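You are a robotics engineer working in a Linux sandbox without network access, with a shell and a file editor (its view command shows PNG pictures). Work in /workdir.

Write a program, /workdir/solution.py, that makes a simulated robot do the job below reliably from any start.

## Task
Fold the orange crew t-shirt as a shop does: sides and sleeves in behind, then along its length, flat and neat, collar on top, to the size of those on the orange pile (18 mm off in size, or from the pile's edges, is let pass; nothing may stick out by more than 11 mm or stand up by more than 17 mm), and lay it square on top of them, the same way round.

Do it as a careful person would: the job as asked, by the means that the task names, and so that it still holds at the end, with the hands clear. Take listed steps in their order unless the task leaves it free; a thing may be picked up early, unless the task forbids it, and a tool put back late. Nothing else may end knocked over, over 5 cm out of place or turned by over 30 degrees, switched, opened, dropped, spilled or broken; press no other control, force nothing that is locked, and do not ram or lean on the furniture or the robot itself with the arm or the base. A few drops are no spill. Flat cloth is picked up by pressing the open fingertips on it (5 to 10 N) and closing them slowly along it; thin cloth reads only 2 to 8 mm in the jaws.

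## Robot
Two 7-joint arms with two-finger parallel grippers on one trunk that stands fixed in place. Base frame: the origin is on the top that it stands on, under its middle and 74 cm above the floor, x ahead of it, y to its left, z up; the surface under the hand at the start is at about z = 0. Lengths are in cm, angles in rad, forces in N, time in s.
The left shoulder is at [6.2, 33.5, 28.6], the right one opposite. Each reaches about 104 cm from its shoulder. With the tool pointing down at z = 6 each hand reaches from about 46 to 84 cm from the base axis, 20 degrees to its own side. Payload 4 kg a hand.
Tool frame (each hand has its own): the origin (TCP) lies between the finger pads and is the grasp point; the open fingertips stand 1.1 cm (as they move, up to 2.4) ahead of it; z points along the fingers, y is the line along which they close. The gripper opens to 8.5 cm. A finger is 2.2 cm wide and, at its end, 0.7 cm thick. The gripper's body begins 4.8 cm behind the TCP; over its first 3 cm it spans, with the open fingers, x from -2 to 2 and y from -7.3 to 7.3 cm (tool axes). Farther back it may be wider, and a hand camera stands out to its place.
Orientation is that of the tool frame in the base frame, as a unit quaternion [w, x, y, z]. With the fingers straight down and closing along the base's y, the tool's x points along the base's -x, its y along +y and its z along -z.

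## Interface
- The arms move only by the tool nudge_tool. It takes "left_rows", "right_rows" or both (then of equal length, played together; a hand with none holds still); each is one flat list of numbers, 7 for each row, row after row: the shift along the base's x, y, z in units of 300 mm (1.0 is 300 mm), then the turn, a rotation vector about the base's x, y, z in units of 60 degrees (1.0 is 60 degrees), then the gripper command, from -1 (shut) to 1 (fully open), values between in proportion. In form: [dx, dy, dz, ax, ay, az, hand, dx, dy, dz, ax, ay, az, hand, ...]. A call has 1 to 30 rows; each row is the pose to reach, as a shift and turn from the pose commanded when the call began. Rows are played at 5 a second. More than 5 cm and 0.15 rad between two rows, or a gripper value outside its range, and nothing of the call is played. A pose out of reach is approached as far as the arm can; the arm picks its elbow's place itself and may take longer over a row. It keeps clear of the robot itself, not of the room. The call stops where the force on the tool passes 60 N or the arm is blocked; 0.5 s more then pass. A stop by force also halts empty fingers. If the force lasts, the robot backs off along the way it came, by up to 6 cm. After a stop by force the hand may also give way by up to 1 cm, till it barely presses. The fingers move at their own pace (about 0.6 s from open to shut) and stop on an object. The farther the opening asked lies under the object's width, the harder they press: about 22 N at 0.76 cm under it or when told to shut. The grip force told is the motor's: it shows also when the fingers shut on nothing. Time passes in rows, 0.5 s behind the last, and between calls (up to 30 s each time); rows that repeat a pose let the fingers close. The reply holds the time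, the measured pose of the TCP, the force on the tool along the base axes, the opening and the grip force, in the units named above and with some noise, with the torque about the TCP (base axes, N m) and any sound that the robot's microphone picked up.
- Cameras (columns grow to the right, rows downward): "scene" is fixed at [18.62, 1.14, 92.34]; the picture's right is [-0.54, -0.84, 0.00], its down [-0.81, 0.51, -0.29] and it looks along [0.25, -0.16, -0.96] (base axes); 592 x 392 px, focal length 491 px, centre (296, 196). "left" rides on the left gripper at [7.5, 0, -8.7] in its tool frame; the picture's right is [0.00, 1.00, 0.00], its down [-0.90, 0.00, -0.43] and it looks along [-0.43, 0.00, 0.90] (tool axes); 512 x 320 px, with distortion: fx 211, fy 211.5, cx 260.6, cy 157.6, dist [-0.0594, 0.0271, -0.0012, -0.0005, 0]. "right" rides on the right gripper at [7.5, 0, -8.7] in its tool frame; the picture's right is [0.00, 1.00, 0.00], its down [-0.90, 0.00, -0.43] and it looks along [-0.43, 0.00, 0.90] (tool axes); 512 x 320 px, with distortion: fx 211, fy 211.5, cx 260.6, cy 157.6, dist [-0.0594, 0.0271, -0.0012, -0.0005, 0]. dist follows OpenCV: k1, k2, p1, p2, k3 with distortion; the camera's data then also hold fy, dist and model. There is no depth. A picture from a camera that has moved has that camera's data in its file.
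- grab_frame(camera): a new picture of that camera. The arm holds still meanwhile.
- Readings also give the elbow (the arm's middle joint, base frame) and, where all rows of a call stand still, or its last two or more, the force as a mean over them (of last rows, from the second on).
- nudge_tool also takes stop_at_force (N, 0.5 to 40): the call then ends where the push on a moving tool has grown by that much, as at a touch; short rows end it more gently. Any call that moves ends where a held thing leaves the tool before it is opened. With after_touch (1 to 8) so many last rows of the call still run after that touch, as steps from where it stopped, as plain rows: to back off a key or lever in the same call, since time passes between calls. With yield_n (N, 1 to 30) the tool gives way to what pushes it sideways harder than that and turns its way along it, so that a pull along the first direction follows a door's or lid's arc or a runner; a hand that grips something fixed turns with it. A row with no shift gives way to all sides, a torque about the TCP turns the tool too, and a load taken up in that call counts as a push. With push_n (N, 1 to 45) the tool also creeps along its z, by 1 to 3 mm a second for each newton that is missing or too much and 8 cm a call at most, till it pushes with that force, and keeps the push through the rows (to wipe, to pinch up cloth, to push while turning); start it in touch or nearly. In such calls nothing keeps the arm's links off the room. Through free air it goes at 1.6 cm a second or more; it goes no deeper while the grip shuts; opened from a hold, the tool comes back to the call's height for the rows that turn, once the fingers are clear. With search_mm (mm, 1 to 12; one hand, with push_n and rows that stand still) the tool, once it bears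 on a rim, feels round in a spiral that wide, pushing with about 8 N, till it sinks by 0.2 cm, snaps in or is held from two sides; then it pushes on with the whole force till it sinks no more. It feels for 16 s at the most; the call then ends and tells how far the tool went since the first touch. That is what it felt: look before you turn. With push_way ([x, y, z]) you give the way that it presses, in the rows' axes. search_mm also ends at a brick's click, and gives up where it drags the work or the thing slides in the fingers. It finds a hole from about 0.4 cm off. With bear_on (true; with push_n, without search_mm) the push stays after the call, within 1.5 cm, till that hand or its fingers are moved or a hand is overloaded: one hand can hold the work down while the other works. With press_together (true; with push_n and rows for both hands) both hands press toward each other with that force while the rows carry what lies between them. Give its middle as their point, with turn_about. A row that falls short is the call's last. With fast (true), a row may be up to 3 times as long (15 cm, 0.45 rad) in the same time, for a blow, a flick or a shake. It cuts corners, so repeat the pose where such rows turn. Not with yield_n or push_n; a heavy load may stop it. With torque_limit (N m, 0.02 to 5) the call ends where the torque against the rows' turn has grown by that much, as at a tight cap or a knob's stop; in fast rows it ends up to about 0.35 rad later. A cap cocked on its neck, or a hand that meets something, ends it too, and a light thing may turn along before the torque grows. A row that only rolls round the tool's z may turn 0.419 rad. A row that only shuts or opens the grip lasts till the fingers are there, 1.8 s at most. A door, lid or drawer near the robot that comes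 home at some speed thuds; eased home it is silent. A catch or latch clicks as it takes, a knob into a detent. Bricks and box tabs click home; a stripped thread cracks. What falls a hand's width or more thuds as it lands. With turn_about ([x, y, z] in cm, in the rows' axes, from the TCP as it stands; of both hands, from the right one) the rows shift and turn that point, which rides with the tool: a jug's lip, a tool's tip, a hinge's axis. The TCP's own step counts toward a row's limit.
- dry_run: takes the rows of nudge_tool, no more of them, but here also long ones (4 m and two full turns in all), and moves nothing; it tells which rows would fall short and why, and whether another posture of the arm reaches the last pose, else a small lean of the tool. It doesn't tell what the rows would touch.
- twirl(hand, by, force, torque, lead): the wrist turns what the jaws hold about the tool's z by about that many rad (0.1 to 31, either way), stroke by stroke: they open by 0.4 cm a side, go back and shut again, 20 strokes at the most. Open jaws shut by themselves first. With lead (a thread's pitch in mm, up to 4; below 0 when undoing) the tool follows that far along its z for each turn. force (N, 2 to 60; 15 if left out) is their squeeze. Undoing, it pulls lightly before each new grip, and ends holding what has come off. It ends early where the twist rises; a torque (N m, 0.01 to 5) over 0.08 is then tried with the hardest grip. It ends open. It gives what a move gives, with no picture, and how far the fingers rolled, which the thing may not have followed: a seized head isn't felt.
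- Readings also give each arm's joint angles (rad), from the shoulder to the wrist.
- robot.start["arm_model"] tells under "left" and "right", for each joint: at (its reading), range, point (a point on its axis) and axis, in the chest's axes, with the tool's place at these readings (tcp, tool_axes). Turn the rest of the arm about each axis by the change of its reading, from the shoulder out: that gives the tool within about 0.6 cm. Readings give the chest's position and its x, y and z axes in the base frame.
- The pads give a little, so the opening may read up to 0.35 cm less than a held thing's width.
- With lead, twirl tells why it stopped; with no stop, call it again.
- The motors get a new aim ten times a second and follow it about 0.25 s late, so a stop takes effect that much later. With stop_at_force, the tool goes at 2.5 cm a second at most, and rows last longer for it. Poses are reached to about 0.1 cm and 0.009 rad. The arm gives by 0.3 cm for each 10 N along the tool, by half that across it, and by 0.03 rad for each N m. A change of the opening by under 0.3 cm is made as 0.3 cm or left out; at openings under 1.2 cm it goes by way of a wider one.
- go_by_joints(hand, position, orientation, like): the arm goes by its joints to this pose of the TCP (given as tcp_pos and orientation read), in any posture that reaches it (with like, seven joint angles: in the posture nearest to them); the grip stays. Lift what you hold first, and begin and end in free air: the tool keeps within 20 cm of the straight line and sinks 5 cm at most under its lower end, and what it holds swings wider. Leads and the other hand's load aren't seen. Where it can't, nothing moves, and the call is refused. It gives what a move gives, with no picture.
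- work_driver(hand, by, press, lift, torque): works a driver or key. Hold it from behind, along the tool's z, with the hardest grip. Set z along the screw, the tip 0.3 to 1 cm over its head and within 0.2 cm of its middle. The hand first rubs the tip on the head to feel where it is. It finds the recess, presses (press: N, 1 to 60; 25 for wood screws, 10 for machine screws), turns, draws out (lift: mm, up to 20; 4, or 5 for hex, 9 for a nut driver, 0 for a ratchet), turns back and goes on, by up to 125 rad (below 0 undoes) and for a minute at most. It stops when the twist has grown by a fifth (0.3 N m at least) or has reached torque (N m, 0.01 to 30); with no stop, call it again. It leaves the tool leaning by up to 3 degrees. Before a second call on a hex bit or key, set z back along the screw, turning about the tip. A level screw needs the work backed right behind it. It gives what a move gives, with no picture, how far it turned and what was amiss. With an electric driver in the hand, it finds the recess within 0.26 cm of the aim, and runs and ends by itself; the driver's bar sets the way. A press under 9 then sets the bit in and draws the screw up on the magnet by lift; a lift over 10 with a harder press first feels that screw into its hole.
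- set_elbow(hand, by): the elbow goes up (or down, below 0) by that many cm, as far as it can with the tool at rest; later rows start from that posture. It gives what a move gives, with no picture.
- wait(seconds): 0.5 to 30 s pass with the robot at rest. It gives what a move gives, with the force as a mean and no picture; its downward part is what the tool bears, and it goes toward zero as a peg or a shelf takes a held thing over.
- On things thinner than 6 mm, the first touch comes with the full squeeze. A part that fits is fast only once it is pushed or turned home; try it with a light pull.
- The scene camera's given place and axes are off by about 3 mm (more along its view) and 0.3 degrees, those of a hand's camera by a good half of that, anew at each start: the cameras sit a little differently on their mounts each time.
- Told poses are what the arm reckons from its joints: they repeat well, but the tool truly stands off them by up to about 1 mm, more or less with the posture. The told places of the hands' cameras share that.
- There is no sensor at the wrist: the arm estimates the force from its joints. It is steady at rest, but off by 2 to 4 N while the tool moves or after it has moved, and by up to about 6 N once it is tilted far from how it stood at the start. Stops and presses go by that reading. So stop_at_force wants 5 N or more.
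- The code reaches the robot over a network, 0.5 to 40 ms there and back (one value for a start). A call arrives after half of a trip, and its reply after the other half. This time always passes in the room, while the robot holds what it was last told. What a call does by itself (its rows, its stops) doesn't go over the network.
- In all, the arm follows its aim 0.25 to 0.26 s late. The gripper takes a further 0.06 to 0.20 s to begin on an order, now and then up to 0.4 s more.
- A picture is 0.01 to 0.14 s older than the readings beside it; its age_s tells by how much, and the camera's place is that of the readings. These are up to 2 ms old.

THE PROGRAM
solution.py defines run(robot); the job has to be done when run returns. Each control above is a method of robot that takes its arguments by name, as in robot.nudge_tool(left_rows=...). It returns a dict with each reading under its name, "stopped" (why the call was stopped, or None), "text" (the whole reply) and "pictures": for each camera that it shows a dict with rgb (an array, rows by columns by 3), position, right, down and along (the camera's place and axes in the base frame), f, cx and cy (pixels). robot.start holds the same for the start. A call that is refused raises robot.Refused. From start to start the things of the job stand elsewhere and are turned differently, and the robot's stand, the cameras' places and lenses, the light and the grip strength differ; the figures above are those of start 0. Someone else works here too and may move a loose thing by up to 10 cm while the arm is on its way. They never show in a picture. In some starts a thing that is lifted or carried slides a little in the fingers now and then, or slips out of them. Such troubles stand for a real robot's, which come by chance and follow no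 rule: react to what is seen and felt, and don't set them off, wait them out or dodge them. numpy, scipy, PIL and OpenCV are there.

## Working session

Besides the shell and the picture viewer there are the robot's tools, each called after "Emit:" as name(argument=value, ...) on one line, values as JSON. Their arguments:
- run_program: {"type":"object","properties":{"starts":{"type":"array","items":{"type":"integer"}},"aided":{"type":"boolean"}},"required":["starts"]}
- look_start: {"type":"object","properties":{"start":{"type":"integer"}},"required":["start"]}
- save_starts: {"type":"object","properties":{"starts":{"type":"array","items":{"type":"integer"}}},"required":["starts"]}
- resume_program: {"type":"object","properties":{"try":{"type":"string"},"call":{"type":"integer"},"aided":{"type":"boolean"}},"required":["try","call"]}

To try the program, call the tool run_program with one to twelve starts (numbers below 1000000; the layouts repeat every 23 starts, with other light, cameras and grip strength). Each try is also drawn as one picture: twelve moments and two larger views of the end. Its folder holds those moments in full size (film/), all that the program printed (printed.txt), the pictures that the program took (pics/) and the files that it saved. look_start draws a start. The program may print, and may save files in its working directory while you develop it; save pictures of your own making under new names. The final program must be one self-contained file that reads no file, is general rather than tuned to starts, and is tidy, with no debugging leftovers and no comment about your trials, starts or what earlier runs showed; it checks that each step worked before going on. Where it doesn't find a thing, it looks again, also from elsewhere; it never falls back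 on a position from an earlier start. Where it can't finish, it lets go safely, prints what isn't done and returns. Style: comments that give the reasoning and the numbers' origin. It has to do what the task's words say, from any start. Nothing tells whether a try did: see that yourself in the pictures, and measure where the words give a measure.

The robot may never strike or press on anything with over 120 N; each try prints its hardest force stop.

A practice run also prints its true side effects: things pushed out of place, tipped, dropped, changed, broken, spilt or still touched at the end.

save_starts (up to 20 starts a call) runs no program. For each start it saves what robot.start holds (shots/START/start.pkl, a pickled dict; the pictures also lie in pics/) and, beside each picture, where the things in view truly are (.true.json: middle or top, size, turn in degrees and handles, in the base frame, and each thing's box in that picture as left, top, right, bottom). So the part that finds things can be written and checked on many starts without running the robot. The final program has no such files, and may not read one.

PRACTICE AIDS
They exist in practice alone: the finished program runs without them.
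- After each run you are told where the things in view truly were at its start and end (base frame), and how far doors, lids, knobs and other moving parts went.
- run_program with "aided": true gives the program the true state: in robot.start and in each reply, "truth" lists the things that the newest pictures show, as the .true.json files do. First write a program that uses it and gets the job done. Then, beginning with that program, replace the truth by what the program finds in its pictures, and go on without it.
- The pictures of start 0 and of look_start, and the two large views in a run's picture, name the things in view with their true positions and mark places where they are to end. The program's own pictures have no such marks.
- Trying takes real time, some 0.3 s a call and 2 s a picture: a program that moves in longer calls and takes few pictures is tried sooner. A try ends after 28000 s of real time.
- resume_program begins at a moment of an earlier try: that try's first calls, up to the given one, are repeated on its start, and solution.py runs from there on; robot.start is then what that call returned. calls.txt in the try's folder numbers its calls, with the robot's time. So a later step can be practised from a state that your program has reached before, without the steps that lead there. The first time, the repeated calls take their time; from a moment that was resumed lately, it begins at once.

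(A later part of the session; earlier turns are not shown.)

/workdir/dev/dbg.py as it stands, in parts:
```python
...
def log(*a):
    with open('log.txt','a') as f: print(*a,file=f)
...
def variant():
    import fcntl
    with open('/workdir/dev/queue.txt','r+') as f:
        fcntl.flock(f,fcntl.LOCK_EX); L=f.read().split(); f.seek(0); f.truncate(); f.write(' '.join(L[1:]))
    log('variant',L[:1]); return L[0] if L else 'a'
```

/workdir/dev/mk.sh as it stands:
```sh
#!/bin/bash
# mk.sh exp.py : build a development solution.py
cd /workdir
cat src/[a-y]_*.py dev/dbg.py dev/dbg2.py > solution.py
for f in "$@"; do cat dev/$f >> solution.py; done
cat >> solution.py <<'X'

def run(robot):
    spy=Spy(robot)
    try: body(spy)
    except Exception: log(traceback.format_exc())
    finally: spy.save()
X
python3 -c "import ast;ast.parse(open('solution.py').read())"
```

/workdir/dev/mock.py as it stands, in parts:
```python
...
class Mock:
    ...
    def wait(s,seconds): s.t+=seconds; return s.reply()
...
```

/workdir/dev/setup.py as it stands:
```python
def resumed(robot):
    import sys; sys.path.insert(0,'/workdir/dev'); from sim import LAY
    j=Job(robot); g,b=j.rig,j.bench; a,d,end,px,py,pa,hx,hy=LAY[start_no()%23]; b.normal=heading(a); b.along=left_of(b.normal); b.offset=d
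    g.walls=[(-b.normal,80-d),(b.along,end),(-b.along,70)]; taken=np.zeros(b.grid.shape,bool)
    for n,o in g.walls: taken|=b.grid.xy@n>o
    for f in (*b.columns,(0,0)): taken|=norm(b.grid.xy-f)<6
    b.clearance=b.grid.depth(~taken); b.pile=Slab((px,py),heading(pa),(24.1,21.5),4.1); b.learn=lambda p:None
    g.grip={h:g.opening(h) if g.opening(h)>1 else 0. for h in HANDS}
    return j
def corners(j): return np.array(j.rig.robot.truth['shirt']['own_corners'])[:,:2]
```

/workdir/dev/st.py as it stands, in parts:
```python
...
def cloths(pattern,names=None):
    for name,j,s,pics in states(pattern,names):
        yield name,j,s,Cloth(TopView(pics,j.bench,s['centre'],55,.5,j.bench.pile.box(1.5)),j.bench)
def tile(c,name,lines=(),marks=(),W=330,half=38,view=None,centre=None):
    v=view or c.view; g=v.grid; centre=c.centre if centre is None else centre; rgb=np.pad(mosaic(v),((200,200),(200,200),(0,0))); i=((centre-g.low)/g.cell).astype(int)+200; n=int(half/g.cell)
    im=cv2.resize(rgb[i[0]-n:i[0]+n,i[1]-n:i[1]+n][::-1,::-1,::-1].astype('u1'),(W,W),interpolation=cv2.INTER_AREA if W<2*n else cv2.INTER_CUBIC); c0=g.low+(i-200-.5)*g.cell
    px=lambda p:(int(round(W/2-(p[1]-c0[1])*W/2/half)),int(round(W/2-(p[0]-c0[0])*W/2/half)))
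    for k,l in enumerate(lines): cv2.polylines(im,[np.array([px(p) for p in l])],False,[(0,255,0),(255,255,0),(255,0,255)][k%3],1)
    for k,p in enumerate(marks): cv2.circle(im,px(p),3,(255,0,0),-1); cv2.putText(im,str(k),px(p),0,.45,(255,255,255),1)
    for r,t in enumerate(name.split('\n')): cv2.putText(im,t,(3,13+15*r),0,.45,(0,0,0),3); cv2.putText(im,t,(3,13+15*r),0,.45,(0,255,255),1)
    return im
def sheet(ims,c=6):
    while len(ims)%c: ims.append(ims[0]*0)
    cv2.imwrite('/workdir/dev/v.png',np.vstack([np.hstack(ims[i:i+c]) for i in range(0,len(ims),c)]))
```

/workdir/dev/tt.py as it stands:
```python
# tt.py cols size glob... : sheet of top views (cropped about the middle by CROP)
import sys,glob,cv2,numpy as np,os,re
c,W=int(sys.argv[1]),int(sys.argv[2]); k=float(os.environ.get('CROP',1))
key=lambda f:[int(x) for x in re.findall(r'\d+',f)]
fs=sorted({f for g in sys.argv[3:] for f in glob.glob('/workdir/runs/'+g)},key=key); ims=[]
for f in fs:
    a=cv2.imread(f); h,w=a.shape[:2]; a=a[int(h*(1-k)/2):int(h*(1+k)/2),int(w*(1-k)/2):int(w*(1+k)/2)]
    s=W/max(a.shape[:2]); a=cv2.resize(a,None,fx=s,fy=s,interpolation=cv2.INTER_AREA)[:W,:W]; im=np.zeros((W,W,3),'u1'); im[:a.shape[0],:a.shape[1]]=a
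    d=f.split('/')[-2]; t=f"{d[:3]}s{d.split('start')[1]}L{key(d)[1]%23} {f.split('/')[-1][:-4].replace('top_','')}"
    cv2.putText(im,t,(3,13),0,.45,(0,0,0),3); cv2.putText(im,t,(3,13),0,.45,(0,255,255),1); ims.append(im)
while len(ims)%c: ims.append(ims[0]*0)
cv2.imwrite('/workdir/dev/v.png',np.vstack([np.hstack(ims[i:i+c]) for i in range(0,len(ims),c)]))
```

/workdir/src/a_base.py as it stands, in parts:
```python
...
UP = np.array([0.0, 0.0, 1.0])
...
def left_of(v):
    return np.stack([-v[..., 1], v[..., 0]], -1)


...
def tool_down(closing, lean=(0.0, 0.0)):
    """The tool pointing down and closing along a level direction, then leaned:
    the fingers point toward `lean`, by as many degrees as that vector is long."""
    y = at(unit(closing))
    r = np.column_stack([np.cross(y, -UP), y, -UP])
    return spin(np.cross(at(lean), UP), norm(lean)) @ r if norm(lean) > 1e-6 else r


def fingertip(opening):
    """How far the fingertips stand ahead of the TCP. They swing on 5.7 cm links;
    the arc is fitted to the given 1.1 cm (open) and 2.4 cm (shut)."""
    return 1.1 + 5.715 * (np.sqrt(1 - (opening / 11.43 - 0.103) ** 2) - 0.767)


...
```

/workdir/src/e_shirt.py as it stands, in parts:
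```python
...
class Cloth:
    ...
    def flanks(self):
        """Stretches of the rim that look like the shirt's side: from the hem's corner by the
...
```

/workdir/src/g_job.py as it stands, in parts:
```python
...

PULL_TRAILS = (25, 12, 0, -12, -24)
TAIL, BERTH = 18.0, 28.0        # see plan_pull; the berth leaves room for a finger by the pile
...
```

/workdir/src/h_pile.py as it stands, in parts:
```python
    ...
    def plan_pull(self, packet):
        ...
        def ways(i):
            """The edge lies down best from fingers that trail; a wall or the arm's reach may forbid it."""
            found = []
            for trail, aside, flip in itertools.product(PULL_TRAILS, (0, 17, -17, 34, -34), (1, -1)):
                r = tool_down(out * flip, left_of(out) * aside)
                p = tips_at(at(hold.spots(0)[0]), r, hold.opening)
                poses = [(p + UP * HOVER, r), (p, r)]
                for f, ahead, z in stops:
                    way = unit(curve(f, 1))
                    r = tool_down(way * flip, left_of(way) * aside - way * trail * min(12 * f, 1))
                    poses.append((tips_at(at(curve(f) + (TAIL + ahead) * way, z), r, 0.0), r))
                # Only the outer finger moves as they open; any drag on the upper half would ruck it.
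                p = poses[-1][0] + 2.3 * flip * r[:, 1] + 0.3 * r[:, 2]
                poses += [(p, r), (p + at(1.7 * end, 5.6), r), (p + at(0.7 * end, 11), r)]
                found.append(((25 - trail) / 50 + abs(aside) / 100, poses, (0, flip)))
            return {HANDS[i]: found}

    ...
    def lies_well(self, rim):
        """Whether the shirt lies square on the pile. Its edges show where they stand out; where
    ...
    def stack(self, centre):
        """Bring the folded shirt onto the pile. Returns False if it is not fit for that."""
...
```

View /workdir/dev/v.png

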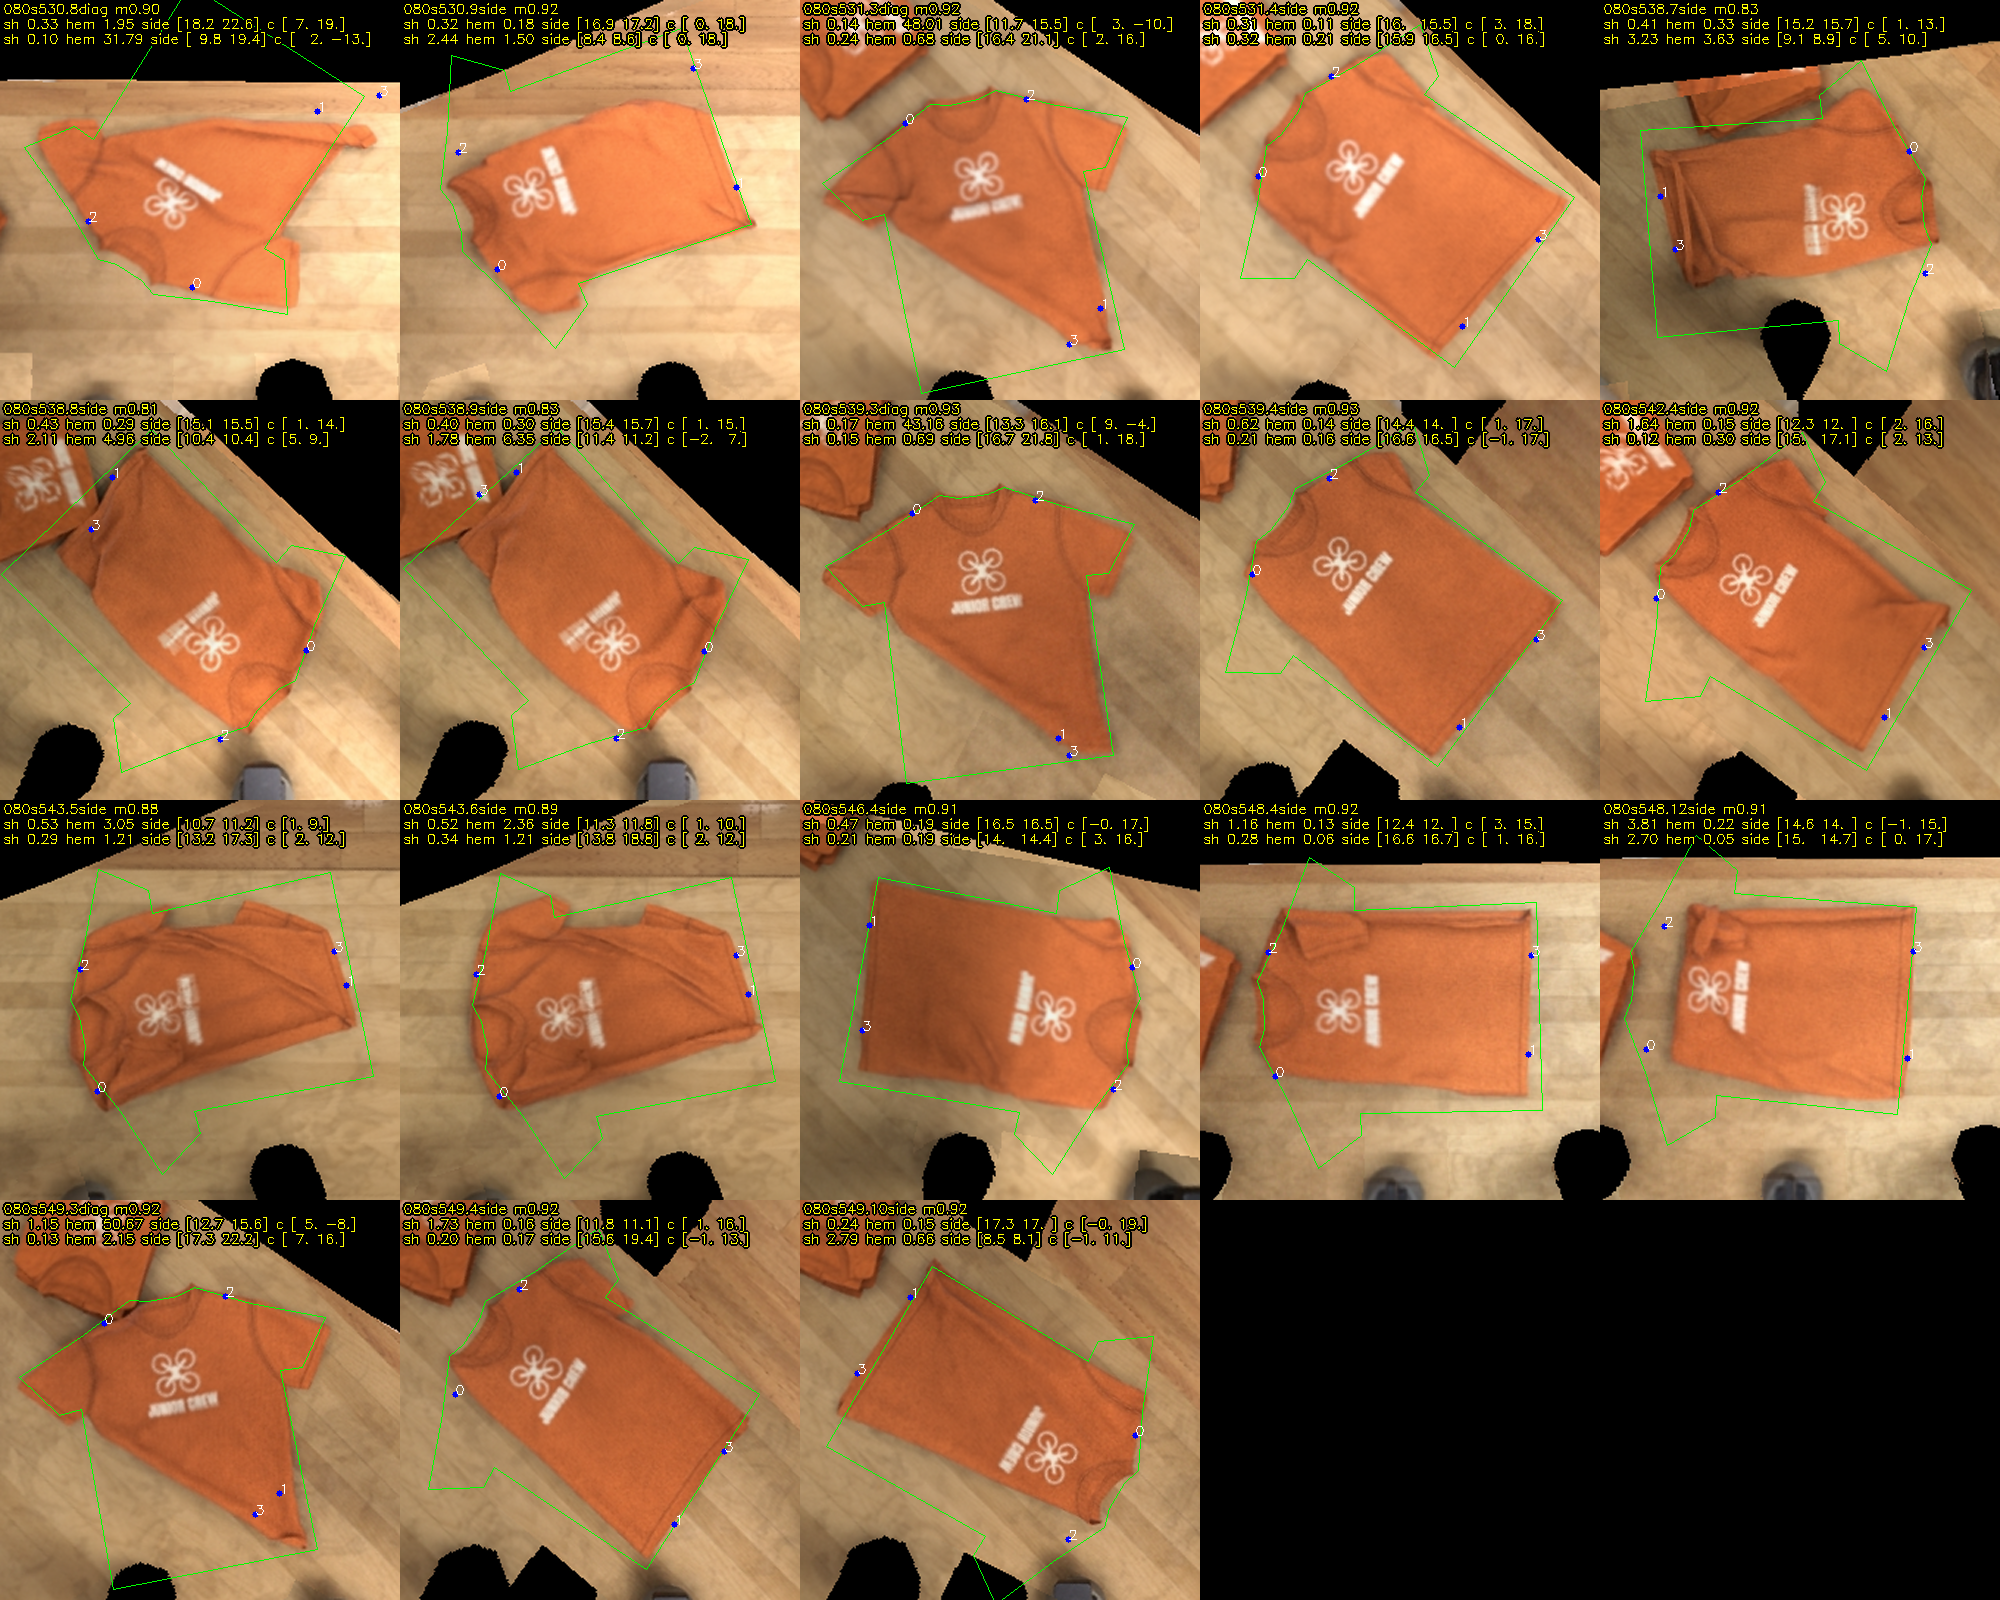

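```bash
cd /workdir; export OMP_NUM_THREADS=1; cat > dev/t34.py <<'E'
from st import *
ims=[]
want=sys.argv[2].split(',') if len(sys.argv)>2 else None
for name,j,s,c in cloths(sys.argv[1],['side','diag']):
    if want and not any(w in name for w in want): continue
    F=c.flanks(); t=name+'\n'+' '.join(f'{f[0]:.1f}' for f in F)
    im=tile(c,t,[c.rim[[k,(k+1)%len(c.rim)]]+[[0,0],[.7,.7]] for k in c.corners for _ in range(3)],[c.rim[k] for k in F[0][1]] if F else [],W=330,half=36); ims.append(im)
sheet(ims,6)
E
cd dev; time python3 t34.py '080_*' s529,s530,s535,s538.3,s538.6,s543.3,s546.8,s548.11,s549.8,s531.12,s539.12
```

```text
real	0m9.289s
user	0m9.319s
sys	0m0.279s
```

View /workdir/dev/v.png

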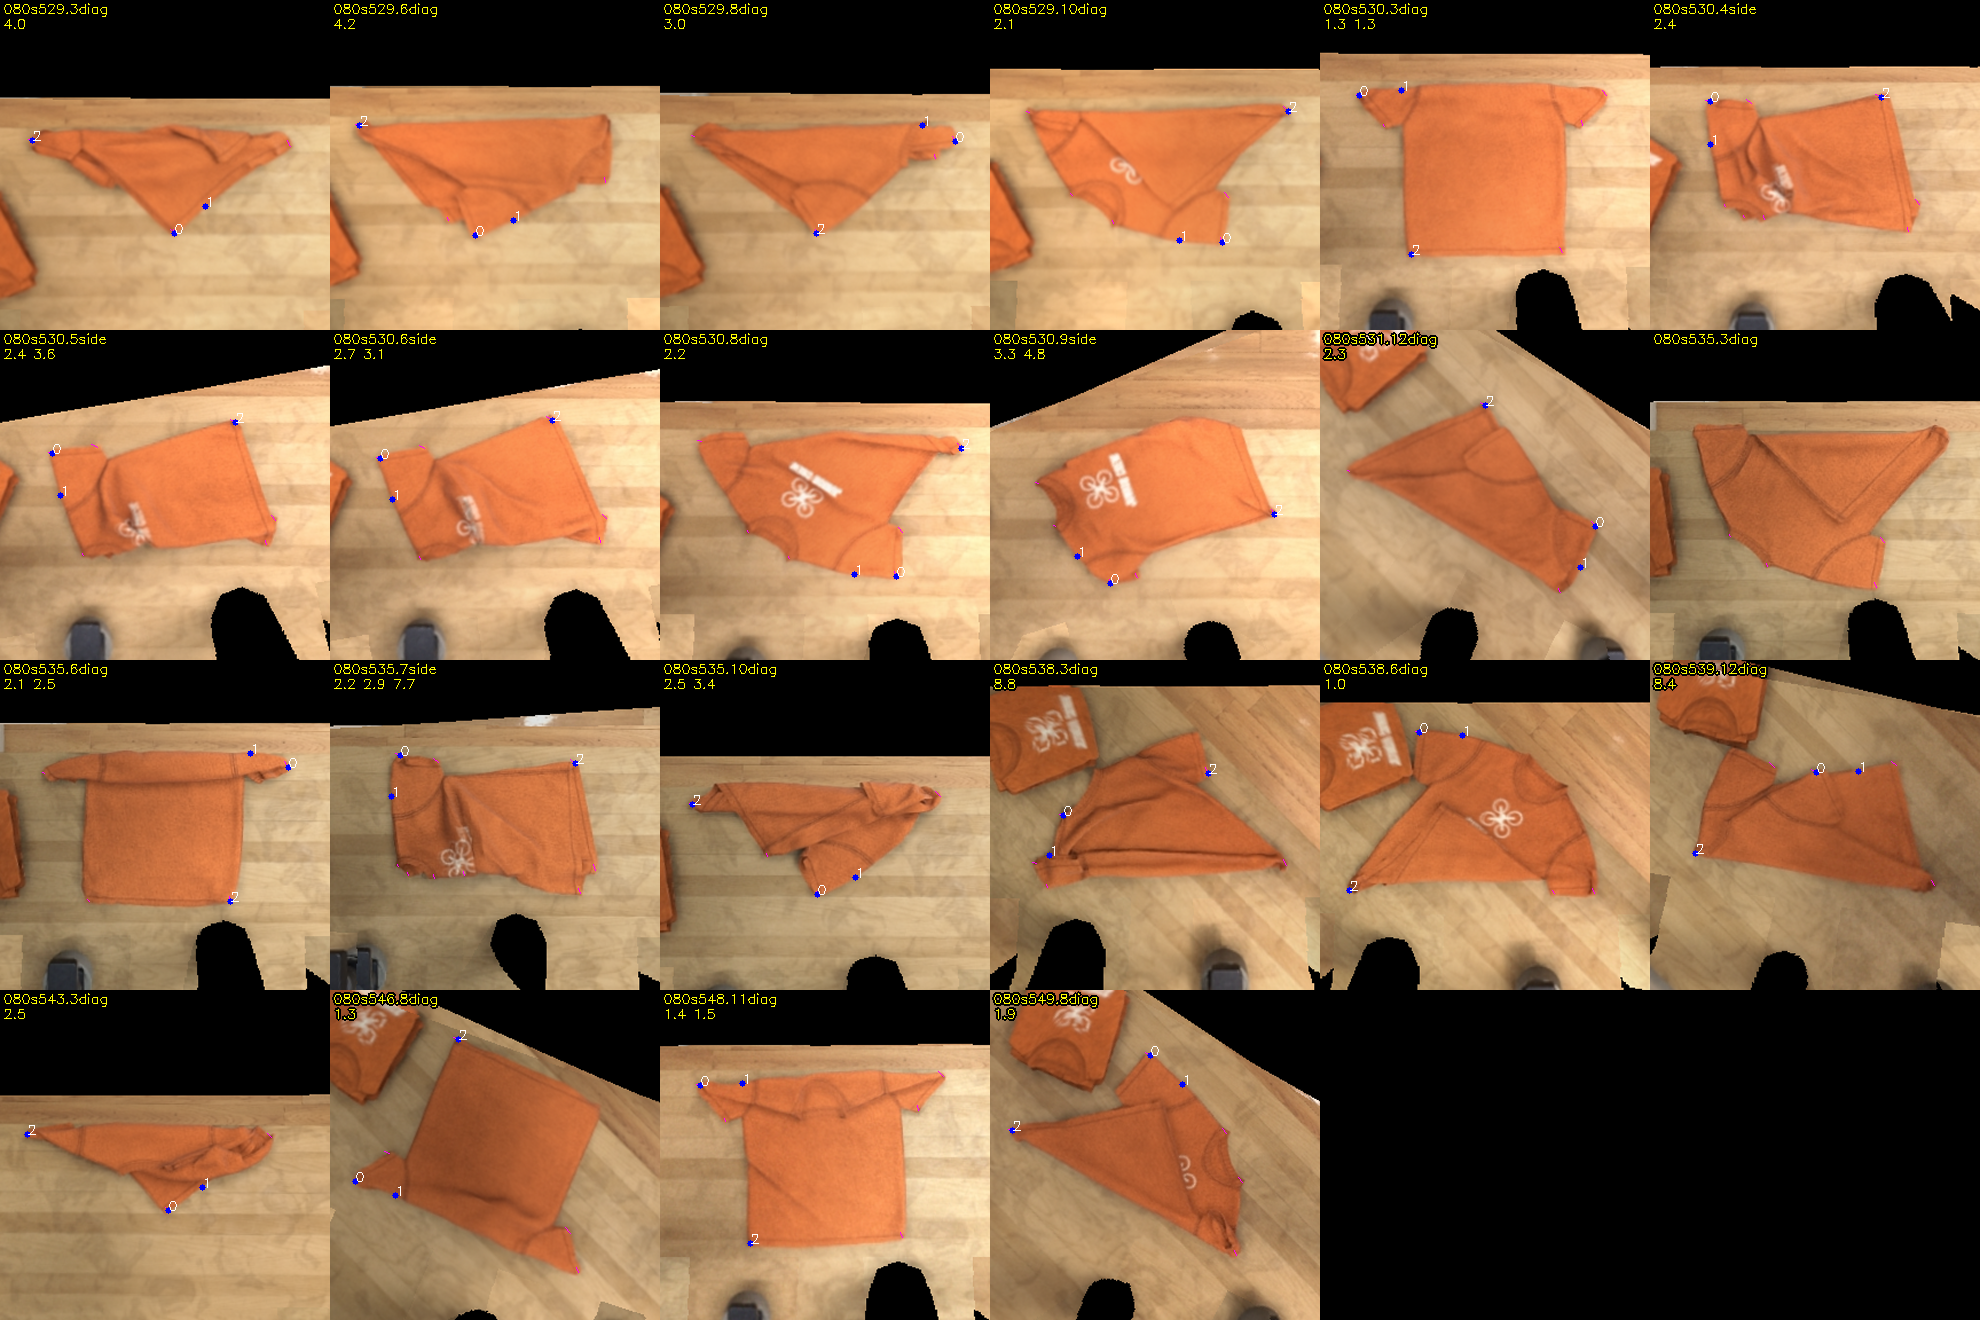

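```bash
cd /workdir; grep -n -A14 -E '^def (tool_down|tips_at|fingertip)' src/*.py | cut -d- -f3- | cut -c1-150; grep -l -i tilt dev/exp*.py; sed -n '/def play/,/def picture/p' src/b_rig.py; sed -n 170,184p runs/080_start531/log.txt | cut -c1-150;  sed -n 186,197p runs/080_start539/log.txt | cut -c1-150; sed -n 136,142p runs/080_start531/calls.txt | cut -c1-120
```

```text
src/a_base.py:119:def tool_down(closing, lean=(0.0, 0.0)):
    """The tool pointing down and closing along a level direction, then leaned:
    the fingers point toward `lean`, by as many degrees as that vector is long."""
    y = at(unit(closing))
    r = np.column_stack([np.cross(y, -UP), y, -UP])
    return spin(np.cross(at(lean), UP), norm(lean)) @ r if norm(lean) > 1e-6 else r


src/a_base.py:127:def fingertip(opening):
    """How far the fingertips stand ahead of the TCP. They swing on 5.7 cm links;
    the arc is fitted to the given 1.1 cm (open) and 2.4 cm (shut)."""
    return 1.1 + 5.715 * (np.sqrt(1 - (opening / 11.43 - 0.103) ** 2) - 0.767)


src/a_base.py:133:def tips_at(point, r, opening):
    """The TCP that sets the fingertips (2.2 cm wide) down on a point."""
    return point - r[:, 2] * fingertip(opening) + UP * 1.1 * abs(r[2, 0])


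# ---------------------------------------------------------------- kinematics

UPPER_ARM, FOREARM, WRIST_TO_TCP = 42.1, 31.45, 30.95      # from the arm model
CAMERA_PLACE = np.array([7.5, 0.0, -8.7])                   # in the tool frame
CAMERA_PITCH = 25.6             # degrees by which it looks in toward the fingers

# The hand as spheres in the tool frame (x, y, z, radius): fingers, knuckles,
# body, flange, hand camera, and the housing that stands out behind that.
HAND_SPHERES = np.array([
    [0, 1.6, 0.5, 1.6], [0, -1.6, 0.5, 1.6], [0, 3.8, -5.5, 3.0], [0, -3.8, -5.5, 3.0],
    def play(self, *legs, **options):
        """Straight legs, one after the other. A leg maps a hand to (place, axes,
        opening), where None or nothing keeps a value; "step" shortens its rows and
        "rows" is their least number. Returns why the arms stopped early, or None."""
        hands = [h for h in HANDS if any(h in leg for leg in legs)]
        now = {h: (*self.aim[h], self.grip[h]) for h in hands}
        path = []
        for leg in legs:
            new = {h: tuple(old if value is None else value for value, old
                            in zip((*leg.get(h, ()), None, None, None), now[h])) for h in hands}
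            turn = {h: turn_between(now[h][1], new[h][1]) for h in hands}
            size = 3 if options.get("fast") else 1
            n = max(max(norm(new[h][0] - now[h][0]) / leg.get("step", ROW_SHIFT * size),
                        norm(turn[h]) / (ROW_TURN * size)) for h in hands)
            n = max(int(np.ceil(n)), leg.get("rows", 1))
            for f in np.arange(1, n + 1) / n:
                path.append({h: (now[h][0] + (new[h][0] - now[h][0]) * f,
                                 Rotation.from_rotvec(turn[h] * f).as_matrix() @ now[h][1],
                                 now[h][2] + (new[h][2] - now[h][2]) * f) for h in hands})
            now = new
        for i in range(0, len(path), 30):
            part = path[i:i + 30]
            rows = {h + "_rows": [float(v) for p, r, w in (row[h] for row in part) for v in (
                *((p - self.aim[h][0]) / 30), *(turn_between(self.aim[h][1], r) / (np.pi / 3)),
                np.clip(2 * w / OPEN - 1, -1, 1))] for h in hands}
            self.reply = self.robot.nudge_tool(**rows, **options)
            stopped = self.reply["stopped"]
            for h in hands:
                p, r, self.grip[h] = part[-1][h]
                self.aim[h] = (p, r)
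                if norm(self.pose(h)[0] - p) > 2.0 or norm(turn_between(self.pose(h)[1], r)) > 0.12:
                    stopped = stopped or "the pose was not reached"
            if stopped:
                self.aim = {h: self.pose(h) for h in HANDS}
                return stopped
        return None

    def withdraw(self, *legs):
        """Move hands that are meant to be empty: cloth leaving them is no fault."""
        for leg in legs:
            stopped = self.play(leg)
            if stopped and "left the tool" in stopped:
                stopped = self.play(leg)
            if stopped:
                raise Trouble(stopped)

    def move(self, *legs, **options):
        stopped = self.play(*legs, **options)
        if stopped:
            raise Trouble(stopped)

    def swing(self, hand, q):
        """Take an empty hand to a posture by its joints; where the robot finds no way
        for that, by rows along the joints' straight way."""
        now = self.joints(hand)
        places, axes = self.arms[hand].forward(now + (q - now) * np.linspace(0.1, 1, 10)[:, None])[:2]
        p, r = places[-1], axes[-1]
        x, y, z, w = Rotation.from_matrix(r).as_quat()
        try:
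            self.reply = self.robot.go_by_joints(
                hand=hand, position=p.tolist(), orientation=[w, x, y, z], like=q.tolist())
        except self.robot.Refused:
            return self.move(*({hand: pose} for pose in zip(places, axes)))
        self.aim[hand] = (p, r)
        if self.reply["stopped"] or norm(self.pose(hand)[0] - p) > 1.5:
            self.aim[hand] = self.pose(hand)
            raise Trouble(self.reply["stopped"] or "the posture was not reached")

    def way_cost(self, hand, q0, q1, other):
        """Cost of the joints' straight way past the other arm's spheres."""
        q = q0 + (q1 - q0) * np.linspace(0, 1, 13)[1:, None]
        spheres = self.arms[hand].spheres(q)
        low = short((spheres[:, N_COLUMN:, 2] - RADII[N_COLUMN:]).min(1), 6.0) / 2
        return (self.strain(hand, q, spheres) + self.crowding(spheres, other) + low).max()

    def rests(self, hand):
        """Postures in which a hand is out of the way, on its own side."""
        arm = self.arms[hand]
        side = np.sign(arm.shoulder[1])
        poses = []
        for azimuth, height in itertools.product((0, 20, -15, 45, 70), (35, 50)):
            out = heading(side * azimuth)
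            p = at(arm.shoulder[:2] + 42 * out, height)
            poses.append((p, tool_down(-left_of(out), arm.easy_lean(p))))
        p, r = (np.array(v) for v in zip(*poses))
        return arm.postures(p, r, np.zeros(len(p)))

    def take_up(self, postures):
        """Bring the empty hands into postures, one after the other and if need be
        by way of a rest, so that neither meets the other."""
        now = {h: self.joints(h)[0] for h in HANDS}
        routes = [[(h, postures[h]) for h in order] for order in itertools.permutations(postures)]
        routes += [[(h, q)] + route for route in list(routes) for h in HANDS for q in self.rests(h)]

        def cost(route):
            q, total = dict(now), 0.05 * len(route)
            for h, goal in route:
                total += self.way_cost(h, q[h], goal, self.arms[OTHER[h]].spheres(q[OTHER[h]][None]))
                q[h] = goal
            return total

        direct = min(routes[:len(postures)], key=cost)
        for h, goal in direct if cost(direct) < 0.6 else min(routes, key=cost):
            if np.abs(goal - self.joints(h)[0]).max() > 0.01:
                self.swing(h, goal)

    def make_room(self, hand, q, poses):
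        """A posture for the other hand that is clear of this one's coming poses."""
        arm, track = self.arms[hand], [q[None]]
        for (p0, r0), (p1, r1) in zip(poses, poses[1:]):
            for f in (0.25, 0.5, 0.75, 1.0):
                r = Rotation.from_rotvec(turn_between(r0, r1) * f).as_matrix() @ r0
                track.append(arm.follow(track[-1], (p0 + (p1 - p0) * f)[None], r[None], 3))
        swept = arm.spheres(np.concatenate(track))
        other = OTHER[hand]
        options = np.concatenate([self.joints(other), self.rests(other)])
        spheres = self.arms[other].spheres(options)
        cost = [self.crowding(swept, s[None]).max() for s in spheres]
        cost = cost + self.strain(other, options, spheres) + 0.002 * np.arange(len(options))
        return options[np.argmin(cost)]

    def begin(self, plan):
        """Take up a plan's first poses; a hand without a part makes room."""
        postures = dict(plan.postures)
        if len(postures) == 1:
            (hand, poses), = plan.poses.items()
            postures[OTHER[hand]] = self.make_room(hand, postures[hand], poses)
        self.take_up(postures)

    def raise_elbows(self):
        """An elbow that is swung far out may be near a wall; straight up it is not."""
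        for h, arm in self.arms.items():
            p, r = self.pose(h)
            top = arm.spheres(arm.postures(p[None], r[None], np.zeros(1)))[0, ELBOW, 2]
            if top - self.reply[h + "_elbow"][2] > 3:
                self.reply = self.robot.set_elbow(hand=h, by=float(top - self.reply[h + "_elbow"][2] - 1))

    def picture(self, camera):
#132 nudge  t=303.2 real=8 l:[28.2, -10.2, 1.9] F[2.1, 1.0, 8.8] o8.56 
#133 nudge  t=307.7 real=80 l:[36.8, 12.9, 1.9] F[1.6, -3.5, 6.9] o8.56 
#134 nudge  t=312.2 real=80 l:[45.4, 36.1, 1.8] F[-0.5, -4.6, 7.9] o8.64 
#135 nudge  t=313.1 real=15 l:[45.4, 36.4, 10.1] F[0.7, -1.2, 0.1] o8.52 
#136 go_by  t=315.6 real=4 l:[43.0, 31.1, 32.1] F[1.7, -0.5, 0.5] o8.52 
#137 pic[27] left  [[33.2, 40.2, 1.2], [42.0, 45.0, 0.1], [39.9, 37.7, 1.1], [44.5, 39.7, 0.9]] [38.4, 45.0, 0.7] 0.27 3.7
SEE packet area 476 print 68 unseen 0.0 centre [45.3 36. ]
NOTE packet [45.3, 36.0] -56 [24.2, 22.0] -0.0 0.91 [-0.4, 0.4] 3.0 0.89 cpu 110
#138 go_by  t=318.6 real=5 l:[64.5, 48.1, 32.0] F[1.8, -0.4, 0.9] o8.52 
#139 pic[28] left  [[33.2, 40.2, 1.2], [42.0, 45.0, 0.1], [39.9, 37.7, 1.1], [44.5, 39.7, 0.9]] [38.4, 45.0, 0.7] 0.27 3.7
NOTE pile [68.4, 52.5] -55.4 [23.6, 21.4] 4.2 0.9531132 cpu 111
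NOTE berth [45.4, 36.6] -55 0 4 cpu 111
NOTE pull 0.77 cpu 111
#140 go_by  t=323.8 real=4 l:[53.6, 41.9, 10.8] F[0.7, -0.8, 0.9] o8.52 
#141 pic[29] left  [[33.2, 40.2, 1.2], [42.0, 45.0, 0.1], [39.9, 37.7, 1.1], [44.5, 39.7, 0.9]] [38.4, 45.0, 0.7] 0.27 3.7
#143 nudge  t=331.1 real=10 l:[57.8, 16.8, 2.0] F[-0.4, 1.2, 4.9] o8.52 
#144 nudge  t=331.8 real=10 l:[57.8, 16.7, 2.0] F[-0.8, 1.9, 8.1] o8.56 
#145 nudge  t=333.1 real=20 l:[60.5, 18.4, 1.9] F[-3.2, -1.6, 8.3] o8.6 
#146 nudge  t=334.4 real=22 l:[63.4, 20.0, 1.9] F[-2.6, -2.0, 5.9] o8.6 
#147 nudge  t=335.3 real=11 l:[63.3, 20.2, 10.1] F[0.8, 0.1, 0.5] o8.52 
#148 go_by  t=340.4 real=6 l:[59.4, 15.9, 32.1] F[-1.0, -1.5, 0.7] o8.52 
#149 pic[29] left  [[51.3, 17.1, 0.7], [58.1, 26.3, 0.2], [59.5, 19.1, 2.0], [59.4, 22.0, 1.1]] [52.1, 21.4, 0.4] 0.26 3.6
SEE packet area 487 print 56 unseen 0.0 centre [63.2 19.6]
NOTE packet [63.4, 19.9] -15 [24.4, 22.4] 0.2 0.93 [-2.0, -0.8] 2.7 0.89 cpu 113
NOTE berth [63.3, 20.1] -13 0 3 cpu 114
NOTE pull 0.48 cpu 114
#150 go_by  t=346.1 real=6 l:[65.3, 30.3, 11.1] F[1.1, -2.5, 1.5] o8.52 
136 315.6 s go_by_joints
137 315.6 s grab_frame
138 318.6 s go_by_joints
139 318.6 s grab_frame
140 323.8 s go_by_joints
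141 323.8 s grab_frame
142 325.5 s nudge_tool
```

```bash
cd /workdir; cp -r src old/src_081; python3 - <<'E'
import sys; sys.path.insert(0,'dev'); from ed import *
H='src/h_pile.py'
sub(A,'''    """The TCP that sets the fingertips (2.2 cm wide) down on a point."""
    return point - r[:, 2] * fingertip(opening) + UP * 1.1 * abs(r[2, 0])''','''    """The TCP that sets the fingertips (2.2 cm wide, 0.7 thick) down round a point."""
    return point - r[:, 2] * fingertip(opening) + UP * (np.abs(r[2, :2]) @ (1.1, opening / 2 + 0.35))''')
sub(H,"r = tool_down(out * flip, left_of(out) * aside)\n","r = tool_down(out * flip, left_of(out) * aside - out * SCOOP)\n")
sub(H,"way * trail * min(12 * f, 1))","way * np.interp(f, (0, 0.08), (SCOOP, trail)))")
sub(G,"PULL_TRAILS = ","SCOOP = 11\nPULL_TRAILS = ")
E
cat > dev/exp19.py <<'E'
def body(robot):
    global SCOOP
    v=variant().split(','); SCOOP=float(v[0])
    j=resumed(robot); j.rig.block=j.bench.pile; j.tucks=4; j.bite=float(v[1])
    c=np.array(robot.truth['shirt']['centre'][:2])
    r=j.stack(c); log('RESULT',r, r and j.lies_well(j.placed)); robot.wait(seconds=.5)
E
dev/mk.sh setup.py exp19.py; echo "11,4 11,4" > dev/queue.txt
```

```text
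(no output)
```

Emit:
resume_program(try="080_start531", call=139, aided=true)

```text
start 531: the program ran to its end; ended at 364 s after 21 calls; force stops 0; side effects: none; picture: runs/081_start531/film.png
truly, at the start (base frame, cm): orange crew t-shirt middle [51.8, 32.3, 3.0], its own corners (two of the hem, then the upper outer ends) [[55.1, 25.0, 0.2], [54.7, 33.3, 0.5], [59.2, 36.8, 0.1], [48.4, 22.4, 0.1]], the middle of its top edge [47.4, 41.5, 0.9], 18% lying open; folded orange t-shirt middle [68.1, 52.4, 3.1], turned 36.0 degrees; folded orange t-shirt middle [67.7, 53.4, 1.0], turned 33.0 degrees
truly, at the end (base frame, cm): orange crew t-shirt middle [68.9, 52.9, 5.2], its own corners (two of the hem, then the upper outer ends) [[57.2, 58.8, 4.8], [66.5, 62.9, 4.3], [63.7, 55.4, 4.8], [68.9, 57.6, 5.1]], the middle of its top edge [63.2, 63.2, 4.4], 29% lying open
```

Emit:
resume_program(try="080_start539", call=149, aided=true)

```text
start 539: the program ran to its end; ended at 385 s after 21 calls; force stops 0; side effects: none; picture: runs/082_start539/film.png
truly, at the start (base frame, cm): orange crew t-shirt middle [38.3, 12.0, 3.0], its own corners (two of the hem, then the upper outer ends) [[43.2, 5.6, 0.2], [40.9, 13.6, 0.5], [44.5, 18.0, 0.1], [37.2, 1.5, 0.1]], the middle of its top edge [32.0, 20.0, 0.9], 18% lying open; folded orange t-shirt middle [69.5, 47.1, 3.1], turned 78.0 degrees; folded orange t-shirt middle [68.5, 46.8, 1.0], turned 75.0 degrees
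truly, at the end (base frame, cm): orange crew t-shirt middle [68.7, 47.2, 5.2], its own corners (two of the hem, then the upper outer ends) [[55.8, 42.9, 4.5], [63.4, 55.0, 4.3], [65.0, 47.6, 5.7], [64.1, 48.8, 4.8]], the middle of its top edge [57.8, 51.3, 4.2], 30% lying open; folded orange t-shirt middle [69.5, 47.1, 3.1], turned 78.0 degrees
```

```bash
cd /workdir; for d in runs/08[12]_*; do echo == $d; ls -l --time-style=full-iso $d/log.txt; grep -E 'variant|nudge|TRUTH|onpile|RESULT|Error|Trouble' $d/log.txt | cut -c1-230; done
```

```text
== runs/081_start531
-rw-r--r-- 1 agent agent 2636 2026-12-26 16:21:51.087152987 +0000 runs/081_start531/log.txt
variant ['11,4']
#7 nudge  t=331.9 real=4 l:[53.5, 41.8, 2.5] F[0.5, -1.6, 0.8] o6.52 
#8 nudge  t=333.4 real=12 l:[51.4, 40.4, 2.9] F[3.7, 2.0, 13.5] o0.68 
#9 nudge  t=337.4 real=34 l:[74.2, 56.9, 7.7] F[1.3, -0.8, 2.3] o0.6 
#10 nudge  t=338.8 real=12 l:[76.0, 58.1, 7.7] F[0.6, -0.1, 2.0] o5.08 
#11 nudge  t=339.7 real=6 l:[77.3, 59.1, 13.3] F[1.8, -0.9, 0.9] o5.04 
#12 nudge  t=340.6 real=1 l:[76.6, 58.5, 18.7] F[1.3, -1.1, 1.9] o8.52 
TRUTH c [0.2 0.3] top 8.1 corners [[10.9, 10.1], [-8.3, 11.9], [-10.0, -10.9], [9.8, -10.1]] own [[-11.2, -5.9], [-9.4, 4.7], [-4.9, -2.3], [-3.5, 3.2], [-11.2, 1.5]] pile moved [-0.1 -0.3]
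NOTE onpile [0.6, 0.2, -0.6, 1.4] [0.8, -1.1, -0.5, 1.6] -0.5 0.92 cpu 3
#16 nudge  t=352.0 real=42 l:[65.6, 56.6, 9.3] F[0.8, -0.7, 0.2] o3.0 
#17 nudge  t=358.5 real=34 l:[68.7, 41.6, 7.3] F[0.1, -2.6, 8.8] o3.04 
#18 nudge  t=361.2 real=10 l:[68.6, 41.7, 17.4] F[1.3, 0.4, 0.7] o8.52 
TRUTH c [0.1 0.9] top 7.5 corners [[11.6, 10.2], [-9.7, 12.4], [-10.4, -10.1], [9.6, -9.8]] own [[-11.6, -5.1], [-9.4, 4.9], [-5.0, -1.8], [-3.7, 3.7], [-11.6, 2.4]] pile moved [-0.1 -0.3]
NOTE onpile [0.9, -0.1, -0.4, 2.2] [1.0, -2.2, -0.3, 3.1] -3.2 0.92 cpu 4
RESULT True False
== runs/082_start539
-rw-r--r-- 1 agent agent 2647 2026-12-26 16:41:59.286990622 +0000 runs/082_start539/log.txt
variant ['11,4']
#7 nudge  t=350.5 real=6 l:[65.1, 29.5, 2.8] F[1.0, -1.5, -0.1] o6.53 
#8 nudge  t=352.0 real=12 l:[64.4, 26.9, 3.2] F[1.6, 1.8, 9.4] o0.6 
#9 nudge  t=356.0 real=31 l:[70.6, 55.7, 7.8] F[1.0, -0.9, 0.9] o0.53 
#10 nudge  t=357.3 real=10 l:[71.3, 57.8, 7.0] F[-1.0, -1.4, 1.3] o5.08 
#11 nudge  t=358.4 real=6 l:[71.6, 59.4, 12.6] F[0.8, -0.7, -0.3] o5.04 
#12 nudge  t=359.3 real=1 l:[71.4, 58.4, 18.0] F[0.8, -1.1, -0.9] o8.52 
TRUTH c [-0.7 -0.7] top 8.3 corners [[9.3, -11.3], [9.0, 9.1], [-8.7, 12.1], [-11.9, -11.2]] own [[-12.2, -7.4], [-7.4, 6.2], [-4.4, -1.1], [-5.5, 0.1], [-11.6, 1.1]] pile moved [-0.1 -0.3]
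NOTE onpile [0.6, 1.4, -1.1, 1.3] [1.2, -0.9, -1.2, 1.6] -0.6 0.92 cpu 3
#16 nudge  t=372.4 real=40 l:[64.8, 48.5, 9.3] F[-1.0, -0.5, -1.2] o3.0 
#17 nudge  t=378.9 real=32 l:[77.0, 39.1, 7.4] F[-0.9, -1.4, 8.5] o3.04 
#18 nudge  t=381.8 real=13 l:[76.8, 39.2, 17.6] F[-1.4, -0.5, 1.6] o8.52 
TRUTH c [-0.8 -0.1] top 7.6 corners [[9.3, -10.7], [9.7, 9.4], [-9.1, 12.8], [-12.2, -11.0]] own [[-12.5, -7.0], [-7.6, 6.5], [-4.5, -0.4], [-5.6, 0.5], [-12.3, 1.7]] pile moved [-0.1 -0.3]
NOTE onpile [0.9, 1.1, -1.1, 1.9] [1.6, -1.4, -1.0, 3.1] -4.7 0.93 cpu 4
RESULT True False
```

```bash
cd /workdir; CROP=0.65 python3 dev/tt.py 3 520 '081_start531/top_*' '082_start539/top_*'; ls runs/081_start531 runs/081_start531/film; grep -h 'NOTE p[ia]' runs/08[12]_*/log.txt
```

```text
runs/081_start531:
calls.txt
film
film.png
log.txt
pics
pics.pkl
plan_02_pull.png
printed.txt
solution.py
states.pkl
top_01_packet.png
top_03_onpile.png
top_04_onpile.png

runs/081_start531/film:
00_0s.png
01_26s.png
02_73s.png
03_86s.png
04_107s.png
05_135s.png
06_167s.png
07_201s.png
08_238s.png
09_270s.png
10_319s.png
11_364s.png
NOTE packet [45.3, 35.9] -56 [24.3, 22.1] -0.0 0.92 [-0.4, 0.5] 3.1 0.89 cpu 2
NOTE pile [68.4, 52.5] -55.35 [23.7, 21.4] 4.1 0.97843003 cpu 2
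NOTE packet [63.4, 20.0] -15 [24.4, 22.4] 0.1 0.93 [-2.0, -0.8] 2.8 0.89 cpu 2
NOTE pile [69.7, 47.4] -13.25 [24.0, 21.6] 4.1 0.98331094 cpu 2
```

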